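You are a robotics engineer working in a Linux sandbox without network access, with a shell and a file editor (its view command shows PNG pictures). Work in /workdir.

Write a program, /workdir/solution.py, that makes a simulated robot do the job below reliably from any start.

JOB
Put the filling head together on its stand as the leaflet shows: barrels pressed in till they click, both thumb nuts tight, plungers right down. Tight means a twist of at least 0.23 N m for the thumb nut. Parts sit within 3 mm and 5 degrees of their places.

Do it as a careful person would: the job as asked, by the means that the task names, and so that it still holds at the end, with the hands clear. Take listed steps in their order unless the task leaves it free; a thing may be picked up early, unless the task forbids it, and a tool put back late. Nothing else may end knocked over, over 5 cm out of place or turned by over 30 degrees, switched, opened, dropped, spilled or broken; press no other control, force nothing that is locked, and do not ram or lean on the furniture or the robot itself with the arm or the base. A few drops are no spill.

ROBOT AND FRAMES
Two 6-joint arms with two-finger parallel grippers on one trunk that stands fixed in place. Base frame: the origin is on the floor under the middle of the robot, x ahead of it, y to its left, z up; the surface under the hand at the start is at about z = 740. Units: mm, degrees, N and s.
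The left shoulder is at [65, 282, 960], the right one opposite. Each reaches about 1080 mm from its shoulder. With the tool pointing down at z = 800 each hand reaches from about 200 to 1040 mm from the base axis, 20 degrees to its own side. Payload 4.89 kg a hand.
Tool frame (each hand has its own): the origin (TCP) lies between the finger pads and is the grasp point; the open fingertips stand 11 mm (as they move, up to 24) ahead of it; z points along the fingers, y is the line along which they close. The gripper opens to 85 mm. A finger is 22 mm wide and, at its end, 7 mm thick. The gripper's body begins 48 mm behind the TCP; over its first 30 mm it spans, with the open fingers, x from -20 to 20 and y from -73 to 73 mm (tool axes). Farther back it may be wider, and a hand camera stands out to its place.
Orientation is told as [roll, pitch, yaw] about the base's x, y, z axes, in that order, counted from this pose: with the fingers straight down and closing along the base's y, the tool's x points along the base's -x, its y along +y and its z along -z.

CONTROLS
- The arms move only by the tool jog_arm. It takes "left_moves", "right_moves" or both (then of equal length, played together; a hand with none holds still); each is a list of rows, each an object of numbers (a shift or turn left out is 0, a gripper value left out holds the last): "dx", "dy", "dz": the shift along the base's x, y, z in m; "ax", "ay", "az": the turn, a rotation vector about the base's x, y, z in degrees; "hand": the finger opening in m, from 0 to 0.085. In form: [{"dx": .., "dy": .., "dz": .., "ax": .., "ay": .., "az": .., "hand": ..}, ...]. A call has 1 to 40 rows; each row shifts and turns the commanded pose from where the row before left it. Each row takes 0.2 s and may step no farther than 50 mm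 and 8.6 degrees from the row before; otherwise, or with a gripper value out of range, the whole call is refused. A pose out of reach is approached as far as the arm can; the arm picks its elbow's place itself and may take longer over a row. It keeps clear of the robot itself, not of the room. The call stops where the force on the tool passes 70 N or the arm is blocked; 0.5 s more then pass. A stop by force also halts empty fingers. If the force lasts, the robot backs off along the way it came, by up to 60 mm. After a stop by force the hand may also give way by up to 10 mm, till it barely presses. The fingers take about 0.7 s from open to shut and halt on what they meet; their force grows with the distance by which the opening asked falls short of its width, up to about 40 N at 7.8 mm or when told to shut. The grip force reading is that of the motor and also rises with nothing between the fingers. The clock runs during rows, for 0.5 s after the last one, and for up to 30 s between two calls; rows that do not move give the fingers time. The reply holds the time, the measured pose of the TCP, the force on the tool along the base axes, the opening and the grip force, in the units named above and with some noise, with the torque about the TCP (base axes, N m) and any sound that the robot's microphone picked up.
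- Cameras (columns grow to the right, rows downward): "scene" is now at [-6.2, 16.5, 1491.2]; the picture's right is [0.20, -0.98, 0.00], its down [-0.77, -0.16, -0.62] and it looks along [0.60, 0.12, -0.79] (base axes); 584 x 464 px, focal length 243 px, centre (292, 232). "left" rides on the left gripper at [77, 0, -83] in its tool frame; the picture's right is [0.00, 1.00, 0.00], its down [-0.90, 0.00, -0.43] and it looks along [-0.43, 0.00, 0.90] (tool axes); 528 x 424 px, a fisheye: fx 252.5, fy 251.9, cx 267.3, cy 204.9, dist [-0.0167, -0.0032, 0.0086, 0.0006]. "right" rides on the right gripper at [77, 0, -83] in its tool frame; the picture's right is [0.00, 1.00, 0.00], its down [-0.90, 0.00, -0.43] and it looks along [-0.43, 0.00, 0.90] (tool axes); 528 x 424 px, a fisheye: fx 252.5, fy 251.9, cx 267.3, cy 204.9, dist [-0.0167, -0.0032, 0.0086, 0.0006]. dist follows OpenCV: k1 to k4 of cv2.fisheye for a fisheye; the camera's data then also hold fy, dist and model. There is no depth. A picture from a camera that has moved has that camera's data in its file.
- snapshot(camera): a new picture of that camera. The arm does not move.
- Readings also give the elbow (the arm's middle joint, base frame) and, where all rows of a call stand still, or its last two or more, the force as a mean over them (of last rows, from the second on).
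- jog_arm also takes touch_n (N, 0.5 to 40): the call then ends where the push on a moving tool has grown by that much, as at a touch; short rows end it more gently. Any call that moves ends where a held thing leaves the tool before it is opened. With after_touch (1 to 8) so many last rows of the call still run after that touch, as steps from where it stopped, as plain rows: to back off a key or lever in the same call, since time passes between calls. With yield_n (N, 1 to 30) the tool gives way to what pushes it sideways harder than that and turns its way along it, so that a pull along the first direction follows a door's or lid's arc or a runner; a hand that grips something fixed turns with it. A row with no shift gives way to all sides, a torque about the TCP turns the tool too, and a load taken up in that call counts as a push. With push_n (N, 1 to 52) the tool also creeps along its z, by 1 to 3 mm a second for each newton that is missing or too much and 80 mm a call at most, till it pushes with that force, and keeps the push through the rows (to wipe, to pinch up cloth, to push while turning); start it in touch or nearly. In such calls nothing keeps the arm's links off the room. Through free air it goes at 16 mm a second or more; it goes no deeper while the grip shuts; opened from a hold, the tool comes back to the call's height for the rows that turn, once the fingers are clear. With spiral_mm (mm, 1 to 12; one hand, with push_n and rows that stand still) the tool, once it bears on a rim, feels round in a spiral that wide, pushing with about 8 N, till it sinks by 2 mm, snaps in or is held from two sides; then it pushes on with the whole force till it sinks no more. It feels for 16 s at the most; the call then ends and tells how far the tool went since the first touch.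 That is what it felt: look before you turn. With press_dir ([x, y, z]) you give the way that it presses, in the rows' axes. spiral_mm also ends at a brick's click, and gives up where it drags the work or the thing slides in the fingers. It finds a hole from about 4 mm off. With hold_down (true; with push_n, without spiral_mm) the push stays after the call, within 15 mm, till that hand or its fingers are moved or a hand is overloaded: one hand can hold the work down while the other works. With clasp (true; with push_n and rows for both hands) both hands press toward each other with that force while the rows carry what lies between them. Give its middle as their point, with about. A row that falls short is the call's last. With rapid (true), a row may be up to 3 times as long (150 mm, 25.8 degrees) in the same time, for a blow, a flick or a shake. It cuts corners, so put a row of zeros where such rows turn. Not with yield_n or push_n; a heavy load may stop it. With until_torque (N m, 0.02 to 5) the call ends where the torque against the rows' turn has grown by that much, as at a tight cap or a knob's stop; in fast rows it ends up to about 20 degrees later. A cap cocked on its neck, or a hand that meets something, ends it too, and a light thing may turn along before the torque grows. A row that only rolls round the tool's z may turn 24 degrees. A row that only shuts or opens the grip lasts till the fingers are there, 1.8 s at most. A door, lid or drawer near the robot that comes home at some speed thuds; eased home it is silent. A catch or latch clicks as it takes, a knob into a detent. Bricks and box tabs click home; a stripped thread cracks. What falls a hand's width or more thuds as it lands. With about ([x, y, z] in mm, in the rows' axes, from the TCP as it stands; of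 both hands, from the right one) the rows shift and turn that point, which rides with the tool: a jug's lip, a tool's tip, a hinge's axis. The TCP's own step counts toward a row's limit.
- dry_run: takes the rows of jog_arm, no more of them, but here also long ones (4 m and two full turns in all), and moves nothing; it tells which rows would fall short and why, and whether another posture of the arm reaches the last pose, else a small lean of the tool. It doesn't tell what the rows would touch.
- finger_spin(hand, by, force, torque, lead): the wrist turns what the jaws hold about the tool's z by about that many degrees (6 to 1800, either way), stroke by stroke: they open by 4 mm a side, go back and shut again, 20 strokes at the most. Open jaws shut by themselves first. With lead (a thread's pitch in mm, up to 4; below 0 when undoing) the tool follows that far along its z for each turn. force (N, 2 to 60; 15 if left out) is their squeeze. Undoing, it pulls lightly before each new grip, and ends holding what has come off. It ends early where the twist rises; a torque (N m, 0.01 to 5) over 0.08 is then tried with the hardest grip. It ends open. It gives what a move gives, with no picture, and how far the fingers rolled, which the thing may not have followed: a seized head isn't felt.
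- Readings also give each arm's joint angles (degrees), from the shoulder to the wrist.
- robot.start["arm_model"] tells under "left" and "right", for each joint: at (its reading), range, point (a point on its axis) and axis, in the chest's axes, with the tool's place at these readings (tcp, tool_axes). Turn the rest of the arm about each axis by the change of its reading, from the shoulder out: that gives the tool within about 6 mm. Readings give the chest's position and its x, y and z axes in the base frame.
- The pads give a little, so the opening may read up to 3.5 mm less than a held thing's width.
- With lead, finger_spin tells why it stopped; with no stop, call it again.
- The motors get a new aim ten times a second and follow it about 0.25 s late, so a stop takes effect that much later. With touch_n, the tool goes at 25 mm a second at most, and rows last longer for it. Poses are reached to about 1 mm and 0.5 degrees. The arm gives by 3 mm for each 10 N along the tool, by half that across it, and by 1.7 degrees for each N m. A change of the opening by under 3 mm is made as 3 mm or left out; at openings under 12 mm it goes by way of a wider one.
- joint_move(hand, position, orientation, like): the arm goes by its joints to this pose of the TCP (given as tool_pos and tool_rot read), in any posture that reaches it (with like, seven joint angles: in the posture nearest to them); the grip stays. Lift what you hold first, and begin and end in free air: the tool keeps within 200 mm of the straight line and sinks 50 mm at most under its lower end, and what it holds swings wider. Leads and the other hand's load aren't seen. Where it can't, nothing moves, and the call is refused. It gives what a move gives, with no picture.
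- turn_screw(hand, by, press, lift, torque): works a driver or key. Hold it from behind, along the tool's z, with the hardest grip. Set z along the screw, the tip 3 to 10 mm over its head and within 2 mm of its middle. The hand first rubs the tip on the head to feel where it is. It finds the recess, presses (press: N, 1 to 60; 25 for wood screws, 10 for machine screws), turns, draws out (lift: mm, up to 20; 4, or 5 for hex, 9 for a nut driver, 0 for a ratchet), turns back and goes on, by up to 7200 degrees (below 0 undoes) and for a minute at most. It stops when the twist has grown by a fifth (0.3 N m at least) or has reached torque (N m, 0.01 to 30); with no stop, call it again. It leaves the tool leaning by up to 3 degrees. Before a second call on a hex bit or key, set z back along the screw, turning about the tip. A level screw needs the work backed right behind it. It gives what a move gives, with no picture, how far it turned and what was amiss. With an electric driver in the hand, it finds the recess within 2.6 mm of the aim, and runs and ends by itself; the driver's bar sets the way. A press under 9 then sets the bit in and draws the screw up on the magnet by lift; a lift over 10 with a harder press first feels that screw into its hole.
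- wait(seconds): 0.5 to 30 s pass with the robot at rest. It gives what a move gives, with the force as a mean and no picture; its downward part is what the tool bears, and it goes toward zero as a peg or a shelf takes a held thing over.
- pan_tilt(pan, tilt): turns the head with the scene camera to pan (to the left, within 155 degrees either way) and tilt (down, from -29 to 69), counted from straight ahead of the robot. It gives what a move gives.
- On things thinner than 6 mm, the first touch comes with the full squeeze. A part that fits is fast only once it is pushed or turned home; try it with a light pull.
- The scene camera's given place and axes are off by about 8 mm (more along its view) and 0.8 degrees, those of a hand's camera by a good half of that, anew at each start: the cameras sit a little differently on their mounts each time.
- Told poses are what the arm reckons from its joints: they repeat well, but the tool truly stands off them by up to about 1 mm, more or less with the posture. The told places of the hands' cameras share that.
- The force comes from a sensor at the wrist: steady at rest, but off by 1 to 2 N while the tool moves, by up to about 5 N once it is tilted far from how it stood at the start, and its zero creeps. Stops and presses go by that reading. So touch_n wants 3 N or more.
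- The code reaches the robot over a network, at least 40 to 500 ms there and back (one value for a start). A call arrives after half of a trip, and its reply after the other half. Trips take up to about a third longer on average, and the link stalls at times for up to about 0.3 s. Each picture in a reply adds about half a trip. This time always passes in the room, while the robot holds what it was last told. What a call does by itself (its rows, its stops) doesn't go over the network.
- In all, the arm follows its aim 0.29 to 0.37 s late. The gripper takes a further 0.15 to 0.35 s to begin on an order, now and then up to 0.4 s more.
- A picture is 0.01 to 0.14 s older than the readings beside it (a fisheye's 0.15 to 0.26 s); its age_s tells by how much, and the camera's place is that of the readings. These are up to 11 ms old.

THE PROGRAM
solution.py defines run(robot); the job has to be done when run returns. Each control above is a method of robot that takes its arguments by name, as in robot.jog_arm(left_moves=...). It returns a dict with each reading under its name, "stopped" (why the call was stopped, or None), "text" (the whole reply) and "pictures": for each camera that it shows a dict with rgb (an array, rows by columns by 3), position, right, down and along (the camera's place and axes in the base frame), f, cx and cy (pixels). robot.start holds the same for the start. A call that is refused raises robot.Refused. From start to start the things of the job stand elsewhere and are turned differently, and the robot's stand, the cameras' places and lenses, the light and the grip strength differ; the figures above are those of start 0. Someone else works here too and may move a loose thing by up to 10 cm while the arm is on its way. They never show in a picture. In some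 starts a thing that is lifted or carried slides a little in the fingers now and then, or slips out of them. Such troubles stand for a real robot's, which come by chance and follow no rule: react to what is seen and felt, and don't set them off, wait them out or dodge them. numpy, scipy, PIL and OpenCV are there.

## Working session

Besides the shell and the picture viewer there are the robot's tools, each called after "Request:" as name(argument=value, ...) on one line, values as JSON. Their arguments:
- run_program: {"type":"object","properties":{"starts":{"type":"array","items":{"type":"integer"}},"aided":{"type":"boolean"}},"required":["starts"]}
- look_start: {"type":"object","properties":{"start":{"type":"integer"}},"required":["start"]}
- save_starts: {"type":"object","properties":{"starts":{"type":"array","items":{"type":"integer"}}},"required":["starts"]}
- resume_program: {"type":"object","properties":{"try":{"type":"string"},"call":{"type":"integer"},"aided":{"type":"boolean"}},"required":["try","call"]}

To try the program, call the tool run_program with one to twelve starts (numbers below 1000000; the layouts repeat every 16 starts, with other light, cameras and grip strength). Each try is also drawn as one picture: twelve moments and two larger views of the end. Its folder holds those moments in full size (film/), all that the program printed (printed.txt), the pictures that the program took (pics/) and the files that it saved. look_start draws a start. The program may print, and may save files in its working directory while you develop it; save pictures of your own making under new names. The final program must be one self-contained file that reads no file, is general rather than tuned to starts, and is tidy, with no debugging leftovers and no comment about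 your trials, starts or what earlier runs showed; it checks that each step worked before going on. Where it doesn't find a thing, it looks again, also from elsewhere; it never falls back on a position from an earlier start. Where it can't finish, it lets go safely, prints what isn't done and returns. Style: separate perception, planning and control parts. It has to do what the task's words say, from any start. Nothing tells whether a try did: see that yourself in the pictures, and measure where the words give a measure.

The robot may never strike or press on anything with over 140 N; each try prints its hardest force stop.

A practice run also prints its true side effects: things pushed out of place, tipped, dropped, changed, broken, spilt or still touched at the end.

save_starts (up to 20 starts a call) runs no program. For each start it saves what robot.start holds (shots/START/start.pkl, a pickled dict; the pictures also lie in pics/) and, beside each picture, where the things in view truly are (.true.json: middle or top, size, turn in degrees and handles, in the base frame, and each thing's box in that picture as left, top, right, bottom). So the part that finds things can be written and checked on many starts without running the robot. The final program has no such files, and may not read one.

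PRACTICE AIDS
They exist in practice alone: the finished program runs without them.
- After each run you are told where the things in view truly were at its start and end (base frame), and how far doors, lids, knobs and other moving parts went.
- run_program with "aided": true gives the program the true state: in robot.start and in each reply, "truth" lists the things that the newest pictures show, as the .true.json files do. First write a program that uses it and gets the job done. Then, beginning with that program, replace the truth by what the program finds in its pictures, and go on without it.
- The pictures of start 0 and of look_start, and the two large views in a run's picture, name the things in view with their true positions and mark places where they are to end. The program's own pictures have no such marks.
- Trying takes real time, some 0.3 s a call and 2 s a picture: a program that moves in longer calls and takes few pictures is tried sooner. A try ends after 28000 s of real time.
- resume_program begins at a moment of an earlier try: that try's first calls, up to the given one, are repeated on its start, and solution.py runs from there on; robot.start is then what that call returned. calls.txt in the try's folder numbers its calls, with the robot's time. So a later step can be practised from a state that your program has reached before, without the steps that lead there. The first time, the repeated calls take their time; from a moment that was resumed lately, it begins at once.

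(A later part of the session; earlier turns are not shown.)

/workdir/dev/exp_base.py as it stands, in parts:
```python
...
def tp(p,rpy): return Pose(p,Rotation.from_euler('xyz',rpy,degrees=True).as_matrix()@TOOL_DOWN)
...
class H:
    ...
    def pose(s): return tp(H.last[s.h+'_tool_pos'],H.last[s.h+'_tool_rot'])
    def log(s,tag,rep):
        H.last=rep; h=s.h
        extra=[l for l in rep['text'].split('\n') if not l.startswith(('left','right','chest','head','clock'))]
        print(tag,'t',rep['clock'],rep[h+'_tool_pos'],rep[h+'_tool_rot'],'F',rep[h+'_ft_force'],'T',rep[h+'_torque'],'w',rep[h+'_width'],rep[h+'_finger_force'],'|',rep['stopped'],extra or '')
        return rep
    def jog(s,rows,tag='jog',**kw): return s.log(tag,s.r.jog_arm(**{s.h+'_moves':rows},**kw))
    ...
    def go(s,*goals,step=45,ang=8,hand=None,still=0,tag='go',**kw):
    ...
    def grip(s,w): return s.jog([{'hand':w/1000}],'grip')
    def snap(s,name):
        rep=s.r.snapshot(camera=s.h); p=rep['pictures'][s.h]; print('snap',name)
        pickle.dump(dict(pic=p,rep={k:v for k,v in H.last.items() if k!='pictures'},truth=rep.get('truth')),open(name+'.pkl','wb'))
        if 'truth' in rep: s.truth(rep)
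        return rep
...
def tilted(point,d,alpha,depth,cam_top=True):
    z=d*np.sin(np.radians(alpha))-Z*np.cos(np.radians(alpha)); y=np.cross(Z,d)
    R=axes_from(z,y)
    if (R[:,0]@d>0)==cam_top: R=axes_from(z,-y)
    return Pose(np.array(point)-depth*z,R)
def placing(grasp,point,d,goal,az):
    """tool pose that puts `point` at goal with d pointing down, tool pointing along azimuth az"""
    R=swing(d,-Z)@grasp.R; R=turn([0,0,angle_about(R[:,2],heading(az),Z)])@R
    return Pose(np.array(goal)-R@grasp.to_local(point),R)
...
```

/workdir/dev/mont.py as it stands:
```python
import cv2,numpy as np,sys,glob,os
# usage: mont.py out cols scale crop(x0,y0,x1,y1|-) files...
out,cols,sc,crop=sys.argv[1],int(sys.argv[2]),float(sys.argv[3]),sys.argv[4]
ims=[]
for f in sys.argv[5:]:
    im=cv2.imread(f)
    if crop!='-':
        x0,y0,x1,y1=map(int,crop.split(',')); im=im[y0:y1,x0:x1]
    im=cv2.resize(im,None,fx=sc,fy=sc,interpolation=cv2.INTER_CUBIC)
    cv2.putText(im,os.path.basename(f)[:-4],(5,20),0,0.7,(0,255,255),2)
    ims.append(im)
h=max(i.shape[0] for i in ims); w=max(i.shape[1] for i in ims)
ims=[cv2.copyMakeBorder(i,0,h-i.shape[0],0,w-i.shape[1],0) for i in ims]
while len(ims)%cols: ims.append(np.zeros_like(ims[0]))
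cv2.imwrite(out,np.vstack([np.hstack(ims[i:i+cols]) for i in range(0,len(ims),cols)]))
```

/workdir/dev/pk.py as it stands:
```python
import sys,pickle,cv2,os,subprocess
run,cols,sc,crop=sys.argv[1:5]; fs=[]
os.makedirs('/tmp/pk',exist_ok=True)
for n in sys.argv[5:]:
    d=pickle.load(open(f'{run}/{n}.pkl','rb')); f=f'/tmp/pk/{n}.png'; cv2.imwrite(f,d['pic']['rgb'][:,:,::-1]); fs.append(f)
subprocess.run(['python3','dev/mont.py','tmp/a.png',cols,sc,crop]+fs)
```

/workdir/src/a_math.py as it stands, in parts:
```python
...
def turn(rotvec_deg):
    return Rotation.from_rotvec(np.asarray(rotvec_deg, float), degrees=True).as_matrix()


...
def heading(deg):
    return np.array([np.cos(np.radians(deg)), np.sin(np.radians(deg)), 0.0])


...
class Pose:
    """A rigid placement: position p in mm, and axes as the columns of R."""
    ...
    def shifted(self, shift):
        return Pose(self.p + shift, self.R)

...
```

View /workdir/tmp/a.png

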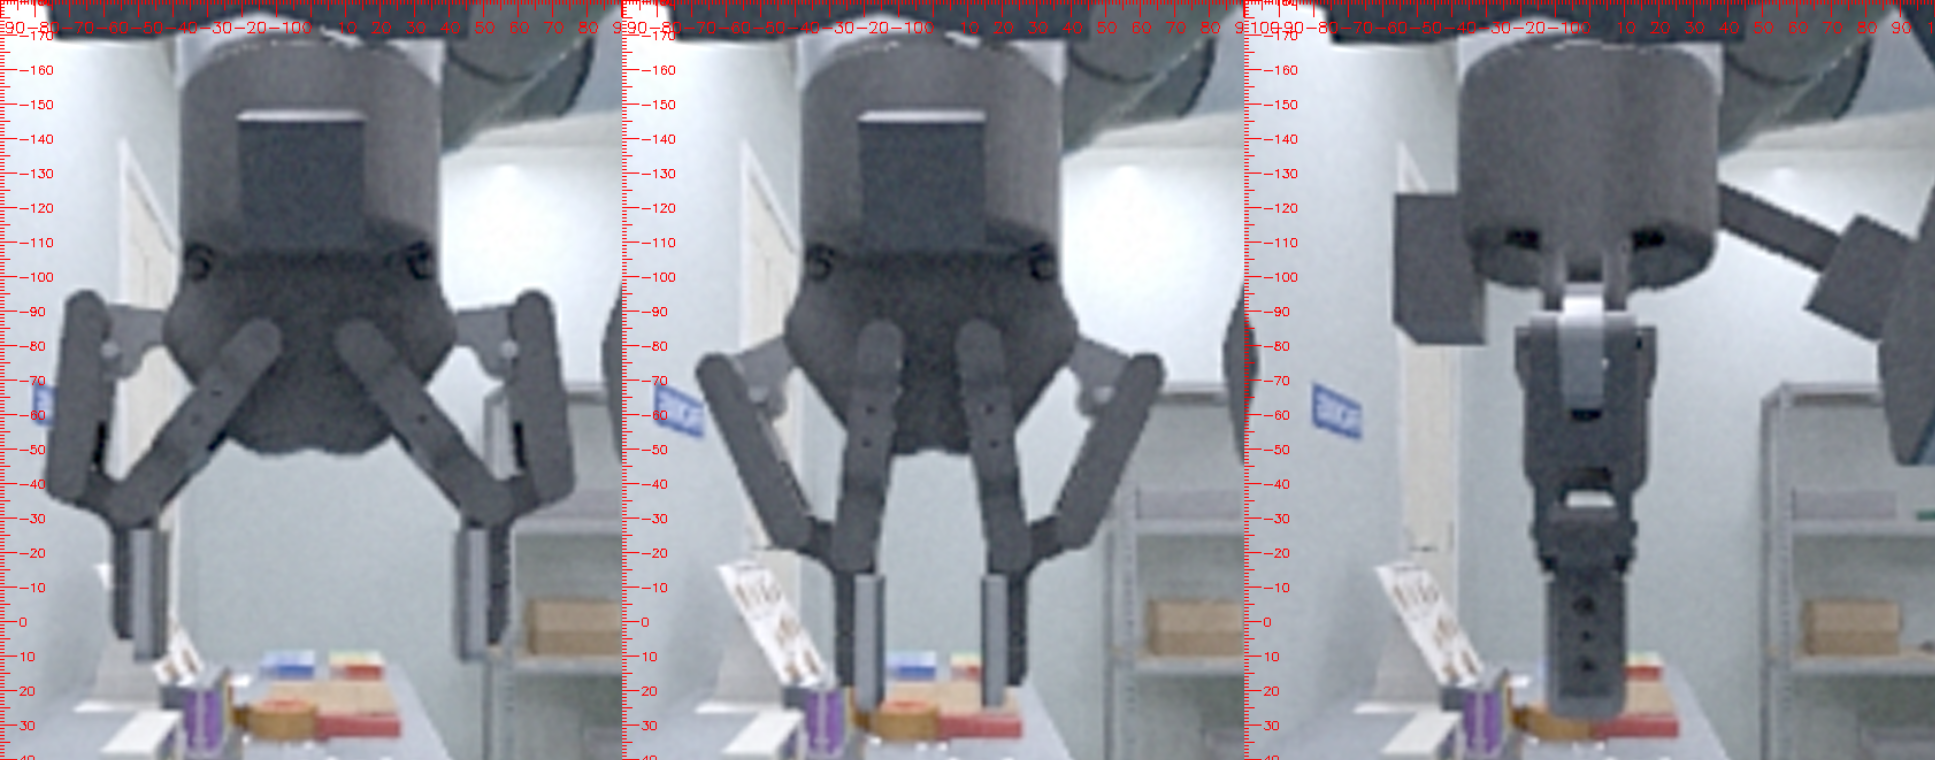

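```bash
cd /workdir
sed -n 17,26p runs/004_start0/calls.txt; cat src/a_math.py src/k_arm.py dev/exp_base.py > solution.py; cat >> solution.py <<'EOF'
O=np.array([624,65,740.])
def run(robot):
    L=H(robot,'left'); R=H(robot,'right')
    d=heading(118); pt=np.array([578,367,751.])+12*d; d=-d
    g=tilted(pt,d,35,20,False)
    L.go(L.pose.shifted([0,0,max(0,950-L.pose.p[2])]),Pose([g.p[0],g.p[1],950],g.R),g.shifted(-40*g.axis),hand=34,still=1); L.snap(f'b_pre')
    L.go(g,step=10,touch_n=6,tag='down')
    L.grip(0); L.snap(f'b_got')
    L.go(L.pose.shifted([0,0,30]),step=15); 
    pl=placing(g,pt,d,O+[0,42,72+16+52],10)
    L.go(Pose([g.p[0],g.p[1],960],g.R),Pose(pl.p+[-30,0,100],pl.R),pl.shifted([0,0,5]),still=1); L.snap(f'b_over')
    L.go(pl.shifted([0,0,5]),still=1,tag='fix')
    L.go(pl.shifted([0,0,-20]),step=2,touch_n=4,tag='in'); L.snap(f'b_in')
    for i in range(14):
        rep=L.jog([{'dz':-0.001},{},{}],'push')
        if rep['left_ft_force'][2]>38: break
    L.snap('b_pushed')
    L.go(L.pose.shifted([0,0,12]),step=1.5,touch_n=35,tag='pull'); L.snap('b_pulled')
EOF
```

```text
17 46.4 s snapshot
18 48.2 s jog_arm
19 51.1 s jog_arm
20 51.5 s snapshot
21 53.3 s jog_arm
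22 55.2 s jog_arm
23 55.7 s snapshot
24 65.0 s jog_arm
25 67.7 s jog_arm
26 68.0 s snapshot
```

Request:
resume_program(try="004_start0", call=22, aided=true)

```text
start 0: the program ran to its end; ended at 115 s after 29 calls; force stops 0; side effects: w barrel0 is still touched; picture: runs/005_start0/film.png
truly, at the start (base frame, mm): filling nozzle middle [426.0, 327.0, 754.0], turned 89.0 degrees; dosing plunger middle [634.0, -106.0, 803.0], turned -90.0 degrees; filling nozzle middle [477.0, 228.0, 754.0], turned -102.0 degrees; dosing plunger middle [634.0, -150.0, 803.0], turned -90.0 degrees; filling nozzle middle [715.0, 349.0, 754.0], turned -73.0 degrees; dosing plunger middle [634.0, -194.0, 803.0], turned -90.0 degrees; guide plate middle [504.0, 65.0, 760.0], turned -90.0 degrees; dosing barrel middle [578.0, 367.0, 751.0], turned -150.0 degrees; dosing barrel middle [614.0, 298.0, 755.0], turned 164.0 degrees; dosing barrel middle [662.0, 213.0, 754.0], turned 7.0 degrees; thumb nut middle [418.0, 40.0, 748.0], turned 92.0 degrees; thumb nut middle [546.0, -166.0, 748.0], turned -134.0 degrees; battery cell middle [629.0, -348.0, 778.0], turned -90.0 degrees; battery cell middle [629.0, -392.0, 778.0], turned -90.0 degrees; cell cover middle [539.0, -370.0, 748.0], turned -90.0 degrees; leaflet middle [878.0, 26.0, 873.0], turned -92.0 degrees
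truly, at the end (base frame, mm): filling nozzle middle [624.0, 107.0, 801.0], turned -160.0 degrees; dosing plunger middle [634.0, -106.0, 803.0], turned -90.0 degrees; filling nozzle middle [477.0, 228.0, 754.0], turned -102.0 degrees; dosing plunger middle [634.0, -150.0, 803.0], turned -90.0 degrees; filling nozzle middle [715.0, 349.0, 754.0], turned -73.0 degrees; dosing plunger middle [634.0, -194.0, 803.0], turned -90.0 degrees; guide plate middle [504.0, 65.0, 760.0], turned -90.0 degrees; dosing barrel middle [624.0, 107.0, 858.0], turned -166.0 degrees; dosing barrel middle [614.0, 298.0, 755.0], turned 164.0 degrees; dosing barrel middle [662.0, 213.0, 754.0], turned 7.0 degrees; thumb nut middle [418.0, 40.0, 748.0], turned 92.0 degrees; thumb nut middle [546.0, -166.0, 748.0], turned -134.0 degrees; leaflet middle [878.0, 26.0, 873.0], turned -92.0 degrees; battery cell middle [629.0, -392.0, 778.0], turned -90.0 degrees; battery cell middle [629.0, -348.0, 778.0], turned -90.0 degrees; cell cover middle [539.0, -370.0, 748.0], turned -90.0 degrees
row's line, as far along as the tool got ["stopped in row 10 (left hand): the force on the tool changed by as much as was asked; the commanded pose now lies on the row's line, as far along as the tool got"]
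      err [ 0.1  0.  11.8] [ 0.3  0.  -0.1]
snap b_in
       filling nozzle [624.0, 107.0, 801.0] -160.0 0 [774.0, 828.0]
       dosing barrel [624.0, 107.0, 859.0] -167.0 180 [819.0, 899.0]
push t 89.1 [607.8, 104.2, 883.3] [0.5, -55.1, 9.5] F [-0.4, 0.7, 2.2] T [0.04, -0.14, -0.09] w 22.1 39.5 | None 
push t 90.8 [607.6, 104.2, 883.2] [0.5, -55.2, 9.5] F [-0.5, 0.7, 4.4] T [0.07, -0.2, -0.07] w 22.1 40.5 | None 
push t 92.5 [607.5, 104.1, 883.1] [0.4, -55.3, 9.6] F [-0.2, 0.9, 6.5] T [0.07, -0.22, -0.08] w 22.1 40.0 | None 
push t 94.2 [607.3, 104.1, 883.2] [0.4, -55.4, 9.7] F [-0.4, 1.0, 8.6] T [0.08, -0.26, -0.09] w 22.1 40.1 | None 
push t 95.8 [607.2, 104.0, 883.1] [0.1, -55.6, 9.9] F [-0.1, 1.3, 10.7] T [0.11, -0.23, -0.07] w 22.1 40.1 | None 
push t 97.5 [607.5, 103.9, 883.0] [-0.1, -55.6, 10.2] F [-2.4, 1.3, 12.9] T [0.13, -0.19, -0.06] w 22.1 39.8 | None 
push t 99.2 [607.5, 104.2, 882.0] [0.1, -55.5, 10.1] F [-1.8, 1.5, 12.8] T [0.14, -0.1, -0.09] w 22.1 39.6 | None ['heard: snap']
push t 100.8 [607.5, 104.2, 882.0] [0.1, -55.6, 10.1] F [-2.4, 1.4, 15.7] T [0.16, -0.07, -0.08] w 22.1 39.5 | None 
push t 102.6 [607.2, 104.1, 881.9] [0.0, -55.9, 10.2] F [-0.7, 2.1, 17.4] T [0.18, -0.21, -0.08] w 22.1 39.7 | None 
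push t 104.5 [607.3, 104.1, 881.9] [0.0, -55.8, 10.2] F [-2.2, 1.9, 19.5] T [0.21, -0.17, -0.08] w 22.1 39.7 | None 
push t 106.2 [607.4, 104.1, 881.8] [-0.1, -55.9, 10.3] F [-2.7, 2.1, 22.1] T [0.2, -0.18, -0.1] w 22.1 39.9 | None 
push t 107.9 [607.4, 104.0, 881.8] [-0.1, -56.0, 10.3] F [-2.4, 2.2, 24.1] T [0.22, -0.21, -0.08] w 22.1 40.0 | None 
push t 109.6 [607.4, 104.0, 881.7] [-0.2, -56.2, 10.4] F [-2.5, 2.3, 26.4] T [0.23, -0.24, -0.07] w 22.1 39.1 | None 
push t 111.3 [607.4, 104.0, 881.6] [-0.2, -56.3, 10.5] F [-2.5, 2.5, 28.4] T [0.26, -0.28, -0.06] w 22.1 39.6 | None 
snap b_pushed
       filling nozzle [624.0, 107.0, 801.0] -160.0 0 [774.0, 828.0]
       dosing barrel [624.0, 107.0, 858.0] -166.0 179 [818.0, 898.0]
pull t 114.7 [608.3, 103.7, 882.3] [0.1, -55.4, 10.0] F [0.6, 1.3, 2.1] T [0.05, -0.24, -0.12] w 22.1 39.4 | None 
      err [  0.9  -0.3 -11.3] [ 0.   0.9 -0.3]
snap b_pulled
       filling nozzle [624.0, 107.0, 801.0] -160.0 0 [774.0, 828.0]
       dosing barrel [624.0, 107.0, 858.0] -166.0 180 [818.0, 898.0]
```

```bash
cd /workdir; tail -n 3 runs/005_start0/calls.txt; cat src/a_math.py src/k_arm.py dev/exp_base.py > solution.py; cat >> solution.py <<'EOF'
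O=np.array([624,65,740.])
def run(robot):
    L=H(robot,'left'); R=H(robot,'right')
    L.go(L.pose.shifted([0,0,-1]))
    L.grip(32); L.go(L.pose.shifted(-45*L.pose.axis),step=15,still=1); L.snap(f'b_out')
    g=tp(O+[-120,0,20+12],[0,0,90])
    L.go(L.pose.shifted([-30,0,60]),g.shifted([0,0,170]),g.shifted([0,0,50]),hand=52,still=1); L.snap('p_pre')
    L.go(g,step=10,touch_n=6); L.grip(0); L.snap('p_got')
    pl=tp(O+[0,0,144+12],[0,0,90])
    L.go(g.shifted([0,0,180]),pl.shifted([0,0,50]),pl.shifted([0,0,30]),step=30,still=1); L.go(pl.shifted([0,0,30]),still=1); L.snap('p_over')
    L.go(pl.shifted([0,0,-3]),step=2.5,touch_n=6,tag='in'); L.snap('p_in')
    L.grip(50); L.go(L.pose.shifted([0,0,80]),step=20,still=1); L.snap('p_out')
    g=tp([418,40,740+4+23.9],[0,0,0])
    L.go(g.shifted([0,0,200]),g.shifted([0,0,50]),hand=44,still=1); L.snap('t_pre')
    L.go(g,step=10,touch_n=6); L.grip(0); L.snap('t_got')
    pl=tp(O+[0,94,164+4+23.9],[0,0,0])
    L.go(g.shifted([0,0,220]),pl.shifted([0,0,50]),pl.shifted([0,0,8]),step=40,still=1); L.go(pl.shifted([0,0,8]),still=1); L.snap('t_over')
    L.go(pl.shifted([0,0,-18]),step=2,touch_n=4,tag='in'); L.snap('t_in')
    for i in range(4):
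        rep=L.log('spin',robot.finger_spin(hand='left',by=360,lead=3,torque=0.3)); L.snap(f't_spin{i}')
EOF
```

```text
49 111.8 s snapshot
50 114.7 s jog_arm
51 115.0 s snapshot
```

Request:
resume_program(try="005_start0", call=50, aided=true)

```text
start 0: the program ran to its end; ended at 296 s after 35 calls; force stops 0; side effects: none; picture: runs/006_start0/film.png
truly, at the start (base frame, mm): filling nozzle middle [426.0, 327.0, 754.0], turned 89.0 degrees; dosing plunger middle [634.0, -106.0, 803.0], turned -90.0 degrees; filling nozzle middle [477.0, 228.0, 754.0], turned -102.0 degrees; dosing plunger middle [634.0, -150.0, 803.0], turned -90.0 degrees; filling nozzle middle [715.0, 349.0, 754.0], turned -73.0 degrees; dosing plunger middle [634.0, -194.0, 803.0], turned -90.0 degrees; guide plate middle [504.0, 65.0, 760.0], turned -90.0 degrees; dosing barrel middle [578.0, 367.0, 751.0], turned -150.0 degrees; dosing barrel middle [614.0, 298.0, 755.0], turned 164.0 degrees; dosing barrel middle [662.0, 213.0, 754.0], turned 7.0 degrees; thumb nut middle [418.0, 40.0, 748.0], turned 92.0 degrees; thumb nut middle [546.0, -166.0, 748.0], turned -134.0 degrees; battery cell middle [629.0, -348.0, 778.0], turned -90.0 degrees; battery cell middle [629.0, -392.0, 778.0], turned -90.0 degrees; cell cover middle [539.0, -370.0, 748.0], turned -90.0 degrees; leaflet middle [878.0, 26.0, 873.0], turned -92.0 degrees
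truly, at the end (base frame, mm): filling nozzle middle [624.0, 107.0, 801.0], turned -160.0 degrees; dosing plunger middle [634.0, -106.0, 803.0], turned -90.0 degrees; filling nozzle middle [477.0, 228.0, 754.0], turned -102.0 degrees; dosing plunger middle [634.0, -150.0, 803.0], turned -90.0 degrees; filling nozzle middle [715.0, 349.0, 754.0], turned -73.0 degrees; dosing plunger middle [634.0, -194.0, 803.0], turned -90.0 degrees; guide plate middle [624.0, 65.0, 884.0], turned -90.0 degrees; dosing barrel middle [624.0, 107.0, 858.0], turned -166.0 degrees; dosing barrel middle [614.0, 298.0, 755.0], turned 164.0 degrees; dosing barrel middle [662.0, 213.0, 754.0], turned 7.0 degrees; thumb nut middle [624.0, 159.0, 896.0], turned 95.0 degrees; thumb nut middle [546.0, -166.0, 748.0], turned -134.0 degrees; leaflet middle [878.0, 26.0, 873.0], turned -92.0 degrees; battery cell middle [629.0, -392.0, 778.0], turned -90.0 degrees; battery cell middle [629.0, -348.0, 778.0], turned -90.0 degrees; cell cover middle [539.0, -370.0, 748.0], turned -90.0 degrees
  dosing barrel [624.0, 107.0, 858.0] -166.0 180 [818.0, 898.0]
       thumb nut [623.0, 159.0, 921.0] 92.0 0 [912.0, 930.0]
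in t 167.9 [624.2, 159.2, 920.8] [-0.2, 0.1, 0.0] F [0.2, 0.1, 0.5] T [-0.07, 0.03, 0.01] w 28.1 40.1 | stopped in row 12 (left hand): the force on the tool changed by as much as was asked; the commanded pose now lies on the row's line, as far along as the tool got ["stopped in row 12 (left hand): the force on the tool changed by as much as was asked; the commanded pose now lies on the row's line, as far along as the tool got"]
      err [0.2 0.2 6.9] [-0.2  0.1  0. ]
snap t_in
       guide plate [624.0, 65.0, 884.0] -90.0 0 [880.0, 888.0]
       dosing barrel [624.0, 107.0, 858.0] -166.0 180 [818.0, 898.0]
       thumb nut [624.0, 159.0, 901.0] 92.0 0 [893.0, 910.0]
spin t 199.2 [624.2, 158.9, 919.5] [0.1, 0.2, -0.1] F [-0.2, -0.2, -0.2] T [0.02, -0.02, 0.0] w 42.1 0.1 | None ['fingers rolled: 360.0', 'strokes: 4']
snap t_spin0
       filling nozzle [624.0, 107.0, 801.0] -160.0 0 [774.0, 828.0]
       guide plate [624.0, 65.0, 884.0] -90.0 0 [880.0, 888.0]
       dosing barrel [624.0, 107.0, 858.0] -166.0 180 [818.0, 898.0]
       thumb nut [624.0, 159.0, 900.0] 92.0 0 [892.0, 909.0]
spin t 230.5 [623.9, 158.6, 918.6] [0.9, 0.4, 0.5] F [-0.2, -0.1, -0.4] T [0.02, -0.01, -0.01] w 42.1 0.1 | None ['fingers rolled: 360.0', 'strokes: 4']
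snap t_spin1
       filling nozzle [624.0, 107.0, 801.0] -160.0 0 [774.0, 828.0]
       guide plate [624.0, 65.0, 884.0] -90.0 0 [880.0, 888.0]
       dosing barrel [624.0, 107.0, 858.0] -166.0 180 [818.0, 898.0]
       thumb nut [624.0, 159.0, 899.0] 93.0 0 [890.0, 907.0]
spin t 262.1 [624.7, 158.4, 917.7] [1.8, 0.5, 0.9] F [-0.2, -0.2, 0.1] T [0.02, -0.02, 0.0] w 42.1 0.2 | None ['fingers rolled: 360.0', 'strokes: 4']
snap t_spin2
       filling nozzle [624.0, 107.0, 801.0] -160.0 0 [774.0, 828.0]
       guide plate [624.0, 65.0, 884.0] -90.0 0 [880.0, 888.0]
       dosing barrel [624.0, 107.0, 858.0] -166.0 180 [818.0, 898.0]
       thumb nut [624.0, 159.0, 898.0] 94.0 0 [889.0, 906.0]
spin t 295.0 [624.2, 158.3, 915.3] [1.8, 0.5, 0.9] F [0.0, -0.3, -0.1] T [0.05, 0.0, 0.0] w 42.1 0.0 | None ['fingers rolled: 360.0', 'strokes: 4']
snap t_spin3
       filling nozzle [624.0, 107.0, 801.0] -160.0 0 [774.0, 828.0]
       guide plate [624.0, 65.0, 884.0] -90.0 0 [880.0, 888.0]
       dosing barrel [624.0, 107.0, 858.0] -166.0 180 [818.0, 898.0]
       thumb nut [624.0, 159.0, 896.0] 95.0 0 [888.0, 905.0]
```

```bash
cd /workdir; cut -c1-170 runs/006_start0/printed.txt | grep -v -e '^snap' -e nozzle| sed -n 1,42p; tail -n 3 runs/006_start0/calls.txt; cp runs/005_start0/*.pkl runs/006_start0/; python3 dev/pk.py runs/006_start0 4 1.2 60,40,470,370 b_got b_over b_pushed b_out p_pre p_got p_over p_out t_got t_over t_in t_spin3
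```

```text
go t 115.9 [608.3, 103.9, 882.2] [0.1, -55.4, 10.0] F [-0.1, 1.4, 3.8] T [0.06, -0.22, -0.14] w 22.1 39.4 | None 
      err [-0.1  0.   1. ] [0. 0. 0.]
grip t 118.0 [608.2, 103.9, 882.2] [0.1, -55.5, 10.0] F [-0.7, 0.9, -0.7] T [0.02, -0.13, -0.13] w 31.7 0.0 | None 
go t 120.1 [571.2, 97.6, 905.8] [0.1, -55.0, 10.0] F [-0.4, 0.4, -1.1] T [0.08, -0.13, -0.09] w 31.7 0.1 | None 
      err [-0.5  0.2 -1.9] [-0.1  0.5  0. ]
       dosing barrel [624.0, 107.0, 858.0] -166.0 180 [818.0, 898.0]
go t 126.4 [504.4, 65.3, 822.5] [-0.1, -0.1, 89.9] F [-0.1, -0.2, 0.0] T [0.01, 0.01, 0.02] w 51.5 0.0 | None 
      err [0.4 0.3 0.5] [ 0.1 -0.1 -0.1]
       guide plate [504.0, 65.0, 760.0] -90.0 0 [756.0, 764.0]
       thumb nut [418.0, 40.0, 748.0] 92.0 0 [740.0, 757.0]
go t 130.2 [503.6, 64.8, 771.8] [-0.2, -0.1, 89.8] F [-0.1, 0.3, 0.4] T [-0.06, -0.01, 0.01] w 51.5 0.0 | None 
      err [-0.4 -0.2 -0.2] [ 0.1 -0.2 -0.2]
grip t 131.9 [503.7, 65.9, 772.3] [0.3, -0.1, 90.1] F [-0.2, -0.1, 0.2] T [0.05, -0.03, 0.02] w 35.6 39.1 | None 
       guide plate [504.0, 66.0, 760.0] -90.0 0 [756.0, 764.0]
       thumb nut [418.0, 40.0, 748.0] 92.0 0 [740.0, 757.0]
go t 136.2 [623.9, 64.2, 925.6] [-0.1, 0.2, 90.0] F [0.0, 0.0, -1.2] T [-0.02, 0.02, 0.01] w 35.6 39.5 | None 
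      err [-0.1 -0.8 -0.4] [-0.2 -0.1  0. ]
go t 137.7 [623.8, 65.3, 926.1] [-0.1, 0.2, 90.0] F [0.3, 0.1, -1.2] T [-0.03, 0.05, 0.01] w 35.6 40.1 | None 
      err [-0.2  0.3  0.1] [-0.2 -0.1  0. ]
       guide plate [624.0, 65.0, 914.0] -90.0 0 [909.0, 919.0]
       dosing barrel [624.0, 107.0, 858.0] -166.0 180 [818.0, 898.0]
in t 142.3 [624.4, 65.0, 896.1] [-0.1, -0.1, 90.0] F [-0.7, 0.2, 0.6] T [-0.01, -0.07, 0.01] w 35.6 39.6 | stopped in row 14 (left hand): the force on the tool changed by
      err [0.4 0.  3.1] [ 0.1 -0.1 -0. ]
       guide plate [624.0, 65.0, 884.0] -90.0 0 [880.0, 888.0]
       dosing barrel [624.0, 107.0, 858.0] -166.0 180 [818.0, 898.0]
grip t 144.6 [624.4, 65.0, 896.1] [-0.1, -0.1, 90.0] F [-0.1, 0.2, 0.2] T [-0.03, 0.0, 0.01] w 49.9 0.0 | None 
go t 146.7 [624.1, 64.8, 976.6] [-0.1, -0.1, 90.0] F [0.0, -0.2, -0.4] T [0.01, 0.01, -0.02] w 49.9 0.1 | None 
      err [-0.3 -0.2  0.5] [0. 0. 0.]
       guide plate [624.0, 65.0, 884.0] -90.0 0 [880.0, 888.0]
       dosing barrel [624.0, 107.0, 858.0] -166.0 180 [818.0, 898.0]
go t 151.8 [418.1, 39.8, 817.9] [0.1, -0.1, 0.0] F [-0.5, 0.5, -0.2] T [-0.09, -0.06, 0.0] w 43.9 0.1 | None 
      err [ 0.1 -0.2  0. ] [ 0.1 -0.1  0. ]
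       thumb nut [418.0, 40.0, 748.0] 92.0 0 [740.0, 757.0]
go t 155.5 [418.1, 39.7, 767.5] [0.1, -0.1, 0.0] F [-0.2, 0.0, 0.1] T [-0.02, -0.03, 0.01] w 43.9 0.0 | None 
      err [ 0.1 -0.3 -0.4] [ 0.1 -0.1  0. ]
grip t 157.8 [418.1, 39.7, 767.6] [0.1, -0.1, 0.0] F [-0.3, 0.1, 0.0] T [0.01, -0.02, 0.01] w 28.1 39.8 | None 
       thumb nut [418.0, 40.0, 749.0] 92.0 0 [740.0, 757.0]
go t 162.5 [623.5, 159.1, 940.2] [-0.2, 0.1, 0.0] F [0.1, 0.2, -0.5] T [-0.03, 0.04, 0.01] w 28.1 39.6 | None 
      err [-0.5  0.1  0.3] [-0.2  0.1  0. ]
go t 163.9 [623.5, 159.1, 940.0] [-0.2, 0.1, 0.0] F [0.0, 0.4, -0.6] T [-0.06, 0.02, 0.01] w 28.1 39.1 | None 
      err [-0.5  0.1  0.1] [-0.2  0.1  0. ]
       guide plate [624.0, 65.0, 884.0] -90.0 0 [880.0, 888.0]
83 262.6 s snapshot
84 295.0 s finger_spin
85 295.4 s snapshot
```

View /workdir/tmp/a.png

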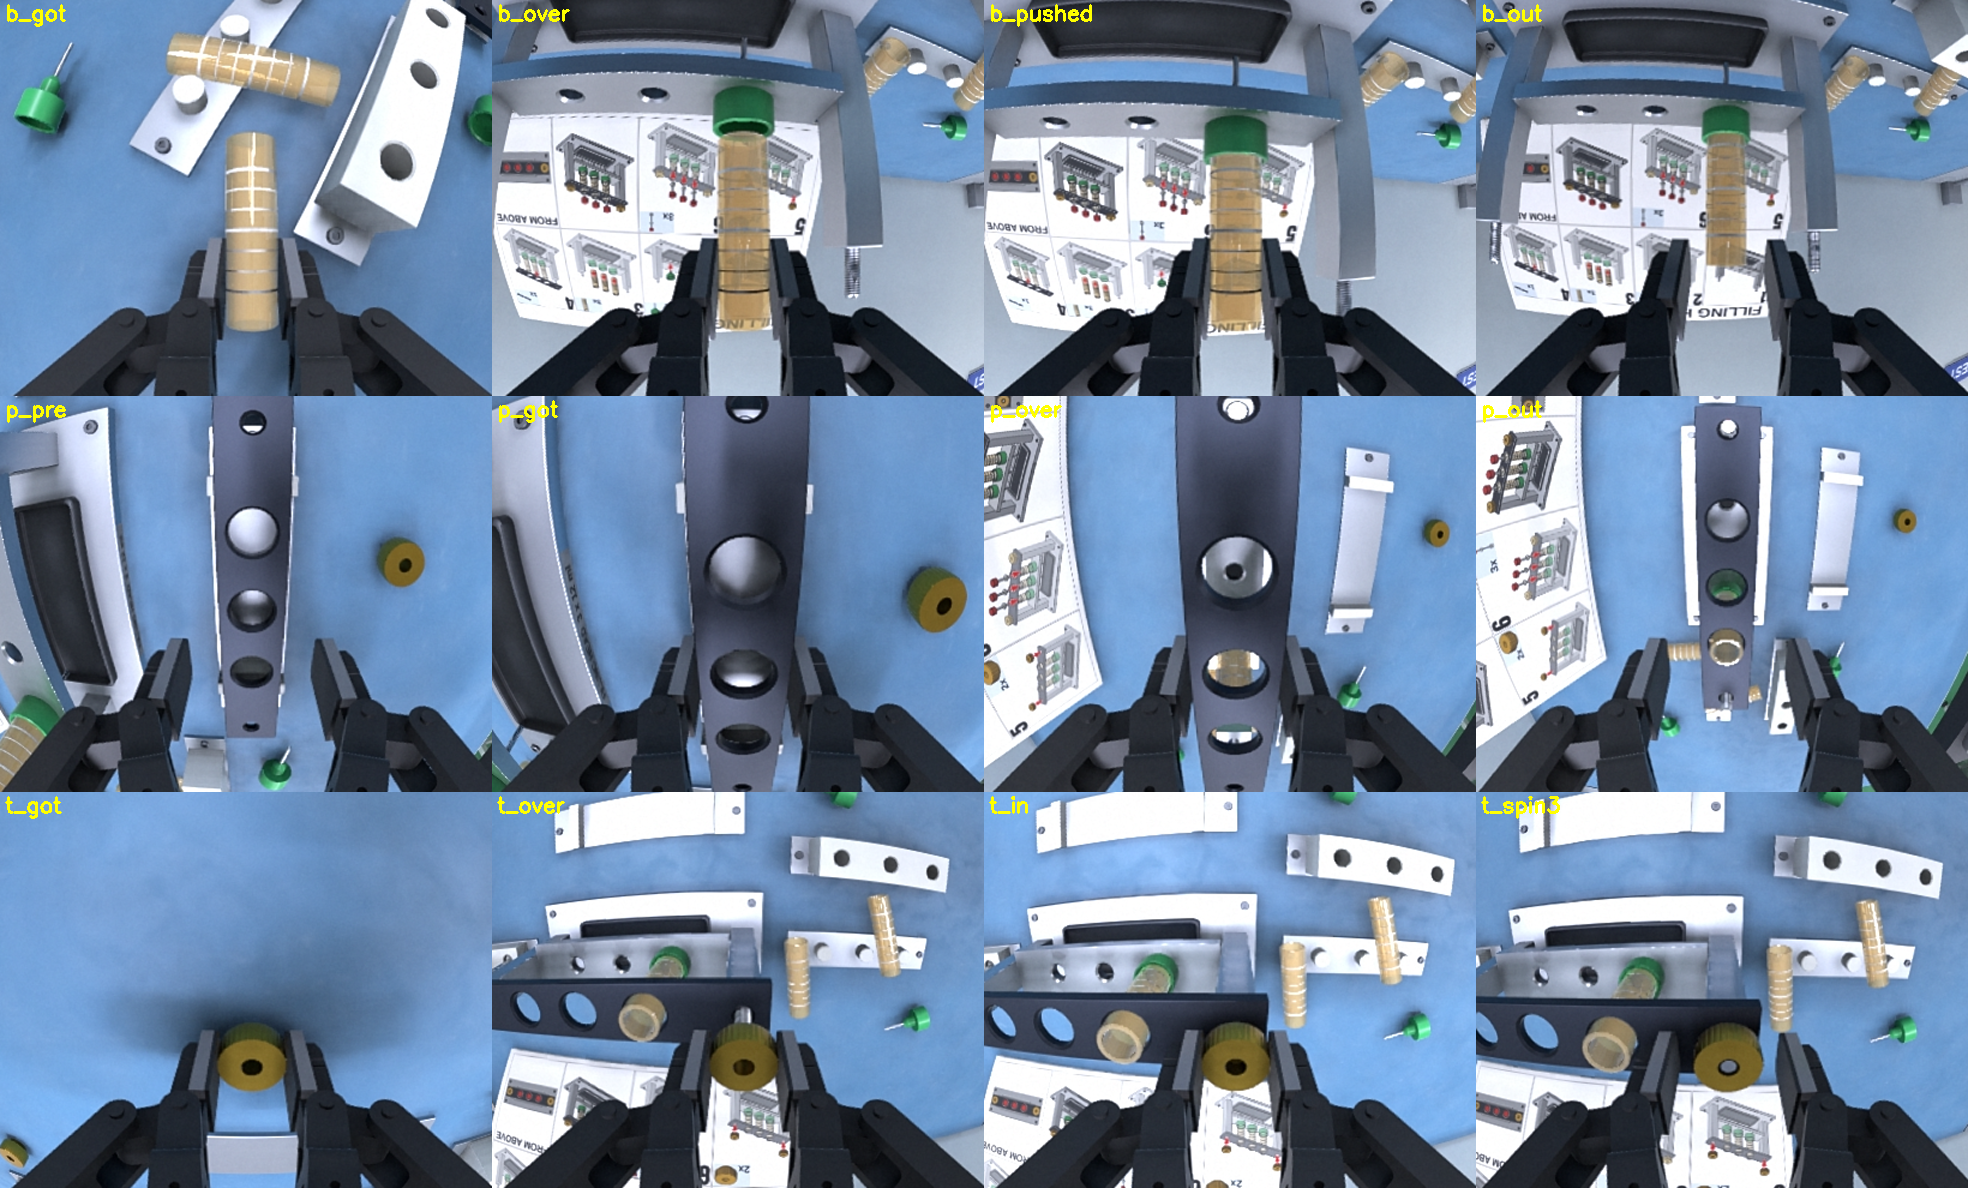

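```bash
cd /workdir
cat src/a_math.py src/k_arm.py dev/exp_base.py > solution.py; cat >> solution.py <<'EOF'
O=np.array([624,65,740.])
def run(robot):
    L=H(robot,'left'); R=H(robot,'right')
    rep=L.log('spin',robot.finger_spin(hand='left',by=720,lead=1.25,torque=0.32)); L.snap(f't_spin4')
    L.go(tp(O+[0,94,148+4+23.9],[0,0,0]),step=3,still=1); L.grip(0)
    for i in range(14):
        rep=L.jog([{'az':-1.5},{},{}],'twist')
        if abs(rep['left_torque'][2])>0.45: break
    L.snap('t_tw')
    L.grip(42); L.go(L.pose.shifted([0,0,60]),step=20)
    L.go(tp([500,400,1050],[0,0,0]))
    # second nut with own strokes
    g=tp([546,-166,740+4+23.9],[0,0,0])
    R.go(g.shifted([0,0,200]),g.shifted([0,0,20]),hand=44,still=1)
    R.go(g,step=10,touch_n=6); R.grip(0)
    pl=tp(O+[0,-94,164+4+23.9],[0,0,120])
    R.go(g.shifted([0,0,220]),pl.shifted([0,0,50]),pl.shifted([0,0,8]),step=40,still=1); R.go(pl.shifted([0,0,8]),still=1)
    R.go(pl.shifted([0,0,-18]),step=2,touch_n=4,tag='in'); R.snap('u_in')
    for i in range(7):
        t=time.time()
        rep=R.jog([{'az':-20,'dz':-1.25*20/360/1000}]*14,'stroke',until_torque=0.12); R.snap(f'u_s{i}')
        if rep['stopped']: break
        R.jog([{'hand':0.038}]+[{'az':20}]*14+[{'hand':0}],'back')
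    for i in range(3):
        rep=R.jog([{'az':-1}]*30,'tighten',until_torque=0.1)
        R.jog([{},{}],'still')
    R.snap('u_t')
    R.grip(42); R.go(R.pose.shifted([0,0,80]),step=20)
    g=tp(O+[10,-171,113+12],[0,0,90])
    R.go(g.shifted([0,0,130]),g.shifted([0,0,40]),hand=40,still=1); R.snap('q_pre')
    R.go(g,step=10,touch_n=6); R.grip(0); R.snap('q_got')
    R.go(g.shifted([0,0,30]),step=5,touch_n=8); 
    pl=tp(O+[0,42,158+107+12],[0,0,90])
    R.go(g.shifted([0,0,190]),pl.shifted([0,0,35]),pl.shifted([0,0,6]),step=40,still=1); R.go(pl.shifted([0,0,6]),still=1); R.snap('q_over')
    for i in range(12):
        rep=R.jog([{'dz':-0.004}]*2+[{},{}],'in',touch_n=20)
        if rep['stopped']: break
    R.snap('q_in'); R.grip(36); R.go(R.pose.shifted([0,0,60]),step=20,still=1); R.snap('q_out')
EOF
```

```text
(no output)
```

Request:
resume_program(try="006_start0", call=84, aided=true)

```text
start 0: the program ran to its end; ended at 472 s after 76 calls; force stops 0; side effects: none; picture: runs/007_start0/film.png
truly, at the start (base frame, mm): filling nozzle middle [426.0, 327.0, 754.0], turned 89.0 degrees; dosing plunger middle [634.0, -106.0, 803.0], turned -90.0 degrees; filling nozzle middle [477.0, 228.0, 754.0], turned -102.0 degrees; dosing plunger middle [634.0, -150.0, 803.0], turned -90.0 degrees; filling nozzle middle [715.0, 349.0, 754.0], turned -73.0 degrees; dosing plunger middle [634.0, -194.0, 803.0], turned -90.0 degrees; guide plate middle [504.0, 65.0, 760.0], turned -90.0 degrees; dosing barrel middle [578.0, 367.0, 751.0], turned -150.0 degrees; dosing barrel middle [614.0, 298.0, 755.0], turned 164.0 degrees; dosing barrel middle [662.0, 213.0, 754.0], turned 7.0 degrees; thumb nut middle [418.0, 40.0, 748.0], turned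 92.0 degrees; thumb nut middle [546.0, -166.0, 748.0], turned -134.0 degrees; battery cell middle [629.0, -348.0, 778.0], turned -90.0 degrees; battery cell middle [629.0, -392.0, 778.0], turned -90.0 degrees; cell cover middle [539.0, -370.0, 748.0], turned -90.0 degrees; leaflet middle [878.0, 26.0, 873.0], turned -92.0 degrees
truly, at the end (base frame, mm): filling nozzle middle [624.0, 107.0, 801.0], turned -160.0 degrees; dosing plunger middle [625.0, 107.0, 875.0], turned -91.0 degrees; filling nozzle middle [477.0, 228.0, 754.0], turned -102.0 degrees; dosing plunger middle [634.0, -150.0, 803.0], turned -90.0 degrees; filling nozzle middle [715.0, 349.0, 754.0], turned -73.0 degrees; dosing plunger middle [634.0, -194.0, 803.0], turned -90.0 degrees; guide plate middle [624.0, 65.0, 884.0], turned -90.0 degrees; dosing barrel middle [624.0, 107.0, 858.0], turned -166.0 degrees; dosing barrel middle [614.0, 298.0, 755.0], turned 164.0 degrees; dosing barrel middle [662.0, 213.0, 754.0], turned 7.0 degrees; thumb nut middle [624.0, 159.0, 896.0], turned 64.0 degrees; thumb nut middle [624.0, -29.0, 896.0], turned -34.0 degrees; leaflet middle [878.0, 26.0, 873.0], turned -92.0 degrees
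.09, -0.12, -0.02] w 22.1 39.8 | None 
      err [-0.6  0.4  0.1] [ 0.   0.  -0.2]
go t 442.6 [624.6, 106.4, 1022.9] [0.0, 0.0, 89.8] F [-0.6, 0.2, 0.0] T [-0.03, -0.1, -0.02] w 22.1 39.4 | None 
      err [ 0.6 -0.6 -0.1] [ 0.   0.  -0.2]
snap q_over
       dosing plunger [624.0, 106.0, 961.0] -91.0 0 [904.0, 1018.0]
in t 445.1 [624.6, 106.4, 1015.0] [0.0, 0.0, 89.8] F [-0.5, 0.1, 0.3] T [-0.01, -0.07, -0.02] w 22.1 40.5 | None 
in t 447.1 [624.8, 106.2, 1006.9] [0.0, 0.0, 89.8] F [-0.8, -0.2, 0.4] T [0.03, -0.13, -0.02] w 22.1 40.0 | None 
in t 448.9 [624.6, 106.4, 998.9] [0.0, 0.0, 89.8] F [-0.8, -0.4, 0.2] T [0.04, -0.12, -0.02] w 22.1 39.7 | None 
in t 450.8 [624.5, 106.4, 991.2] [0.0, 0.0, 89.8] F [-0.7, -0.2, 0.1] T [0.04, -0.11, -0.01] w 22.1 40.4 | None 
in t 452.8 [624.5, 106.5, 982.9] [0.0, 0.0, 89.8] F [-0.4, -0.1, 0.5] T [0.02, -0.07, -0.02] w 22.1 39.9 | None 
in t 454.7 [624.5, 106.5, 975.4] [-0.1, 0.0, 89.8] F [-0.8, 0.2, 0.1] T [-0.04, -0.12, -0.01] w 22.1 39.3 | None 
in t 456.6 [624.5, 106.4, 967.3] [0.0, 0.0, 89.8] F [-0.8, 0.4, -0.1] T [-0.07, -0.12, -0.03] w 22.1 39.2 | None 
in t 458.4 [624.7, 106.6, 959.0] [0.0, 0.0, 89.8] F [-0.8, -0.3, 0.5] T [0.04, -0.14, -0.02] w 22.1 40.4 | None 
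in t 460.3 [624.7, 106.4, 951.0] [0.0, 0.0, 89.8] F [-1.0, 0.0, -0.1] T [-0.01, -0.16, -0.02] w 22.1 39.7 | None 
in t 462.3 [624.5, 106.7, 942.8] [0.0, 0.0, 89.8] F [-0.9, -0.2, -0.1] T [0.01, -0.15, -0.02] w 22.1 39.3 | None 
in t 464.1 [624.5, 106.5, 936.9] [-0.1, 0.0, 89.8] F [-1.7, 0.0, 4.8] T [-0.07, -0.15, -0.01] w 22.1 39.8 | None 
in t 466.1 [625.4, 107.1, 936.8] [-0.2, 0.0, 89.8] F [-2.8, -1.0, 19.4] T [-0.12, -0.03, -0.01] w 22.1 39.7 | None 
snap q_in
       dosing plunger [625.0, 107.0, 875.0] -91.0 0 [818.0, 932.0]
       guide plate [624.0, 65.0, 884.0] -90.0 0 [880.0, 888.0]
       dosing barrel [624.0, 107.0, 858.0] -166.0 180 [818.0, 898.0]
       thumb nut [624.0, 159.0, 896.0] 64.0 0 [888.0, 905.0]
grip t 469.2 [625.4, 107.2, 937.0] [-0.2, -0.1, 89.8] F [-1.2, -0.2, 0.7] T [0.03, -0.18, -0.02] w 35.9 0.0 | None 
go t 471.1 [624.6, 107.0, 987.0] [0.1, -0.1, 89.8] F [-0.8, 0.4, 0.0] T [-0.06, -0.12, -0.03] w 35.9 0.1 | None 
      err [ -0.8  -0.2 -10. ] [0.  0.3 0. ]
snap q_out
       dosing plunger [625.0, 107.0, 875.0] -91.0 0 [818.0, 932.0]
       guide plate [624.0, 65.0, 884.0] -90.0 0 [880.0, 888.0]
       dosing barrel [624.0, 107.0, 858.0] -166.0 180 [818.0, 898.0]
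       thumb nut [624.0, 159.0, 896.0] 64.0 0 [888.0, 905.0]
```

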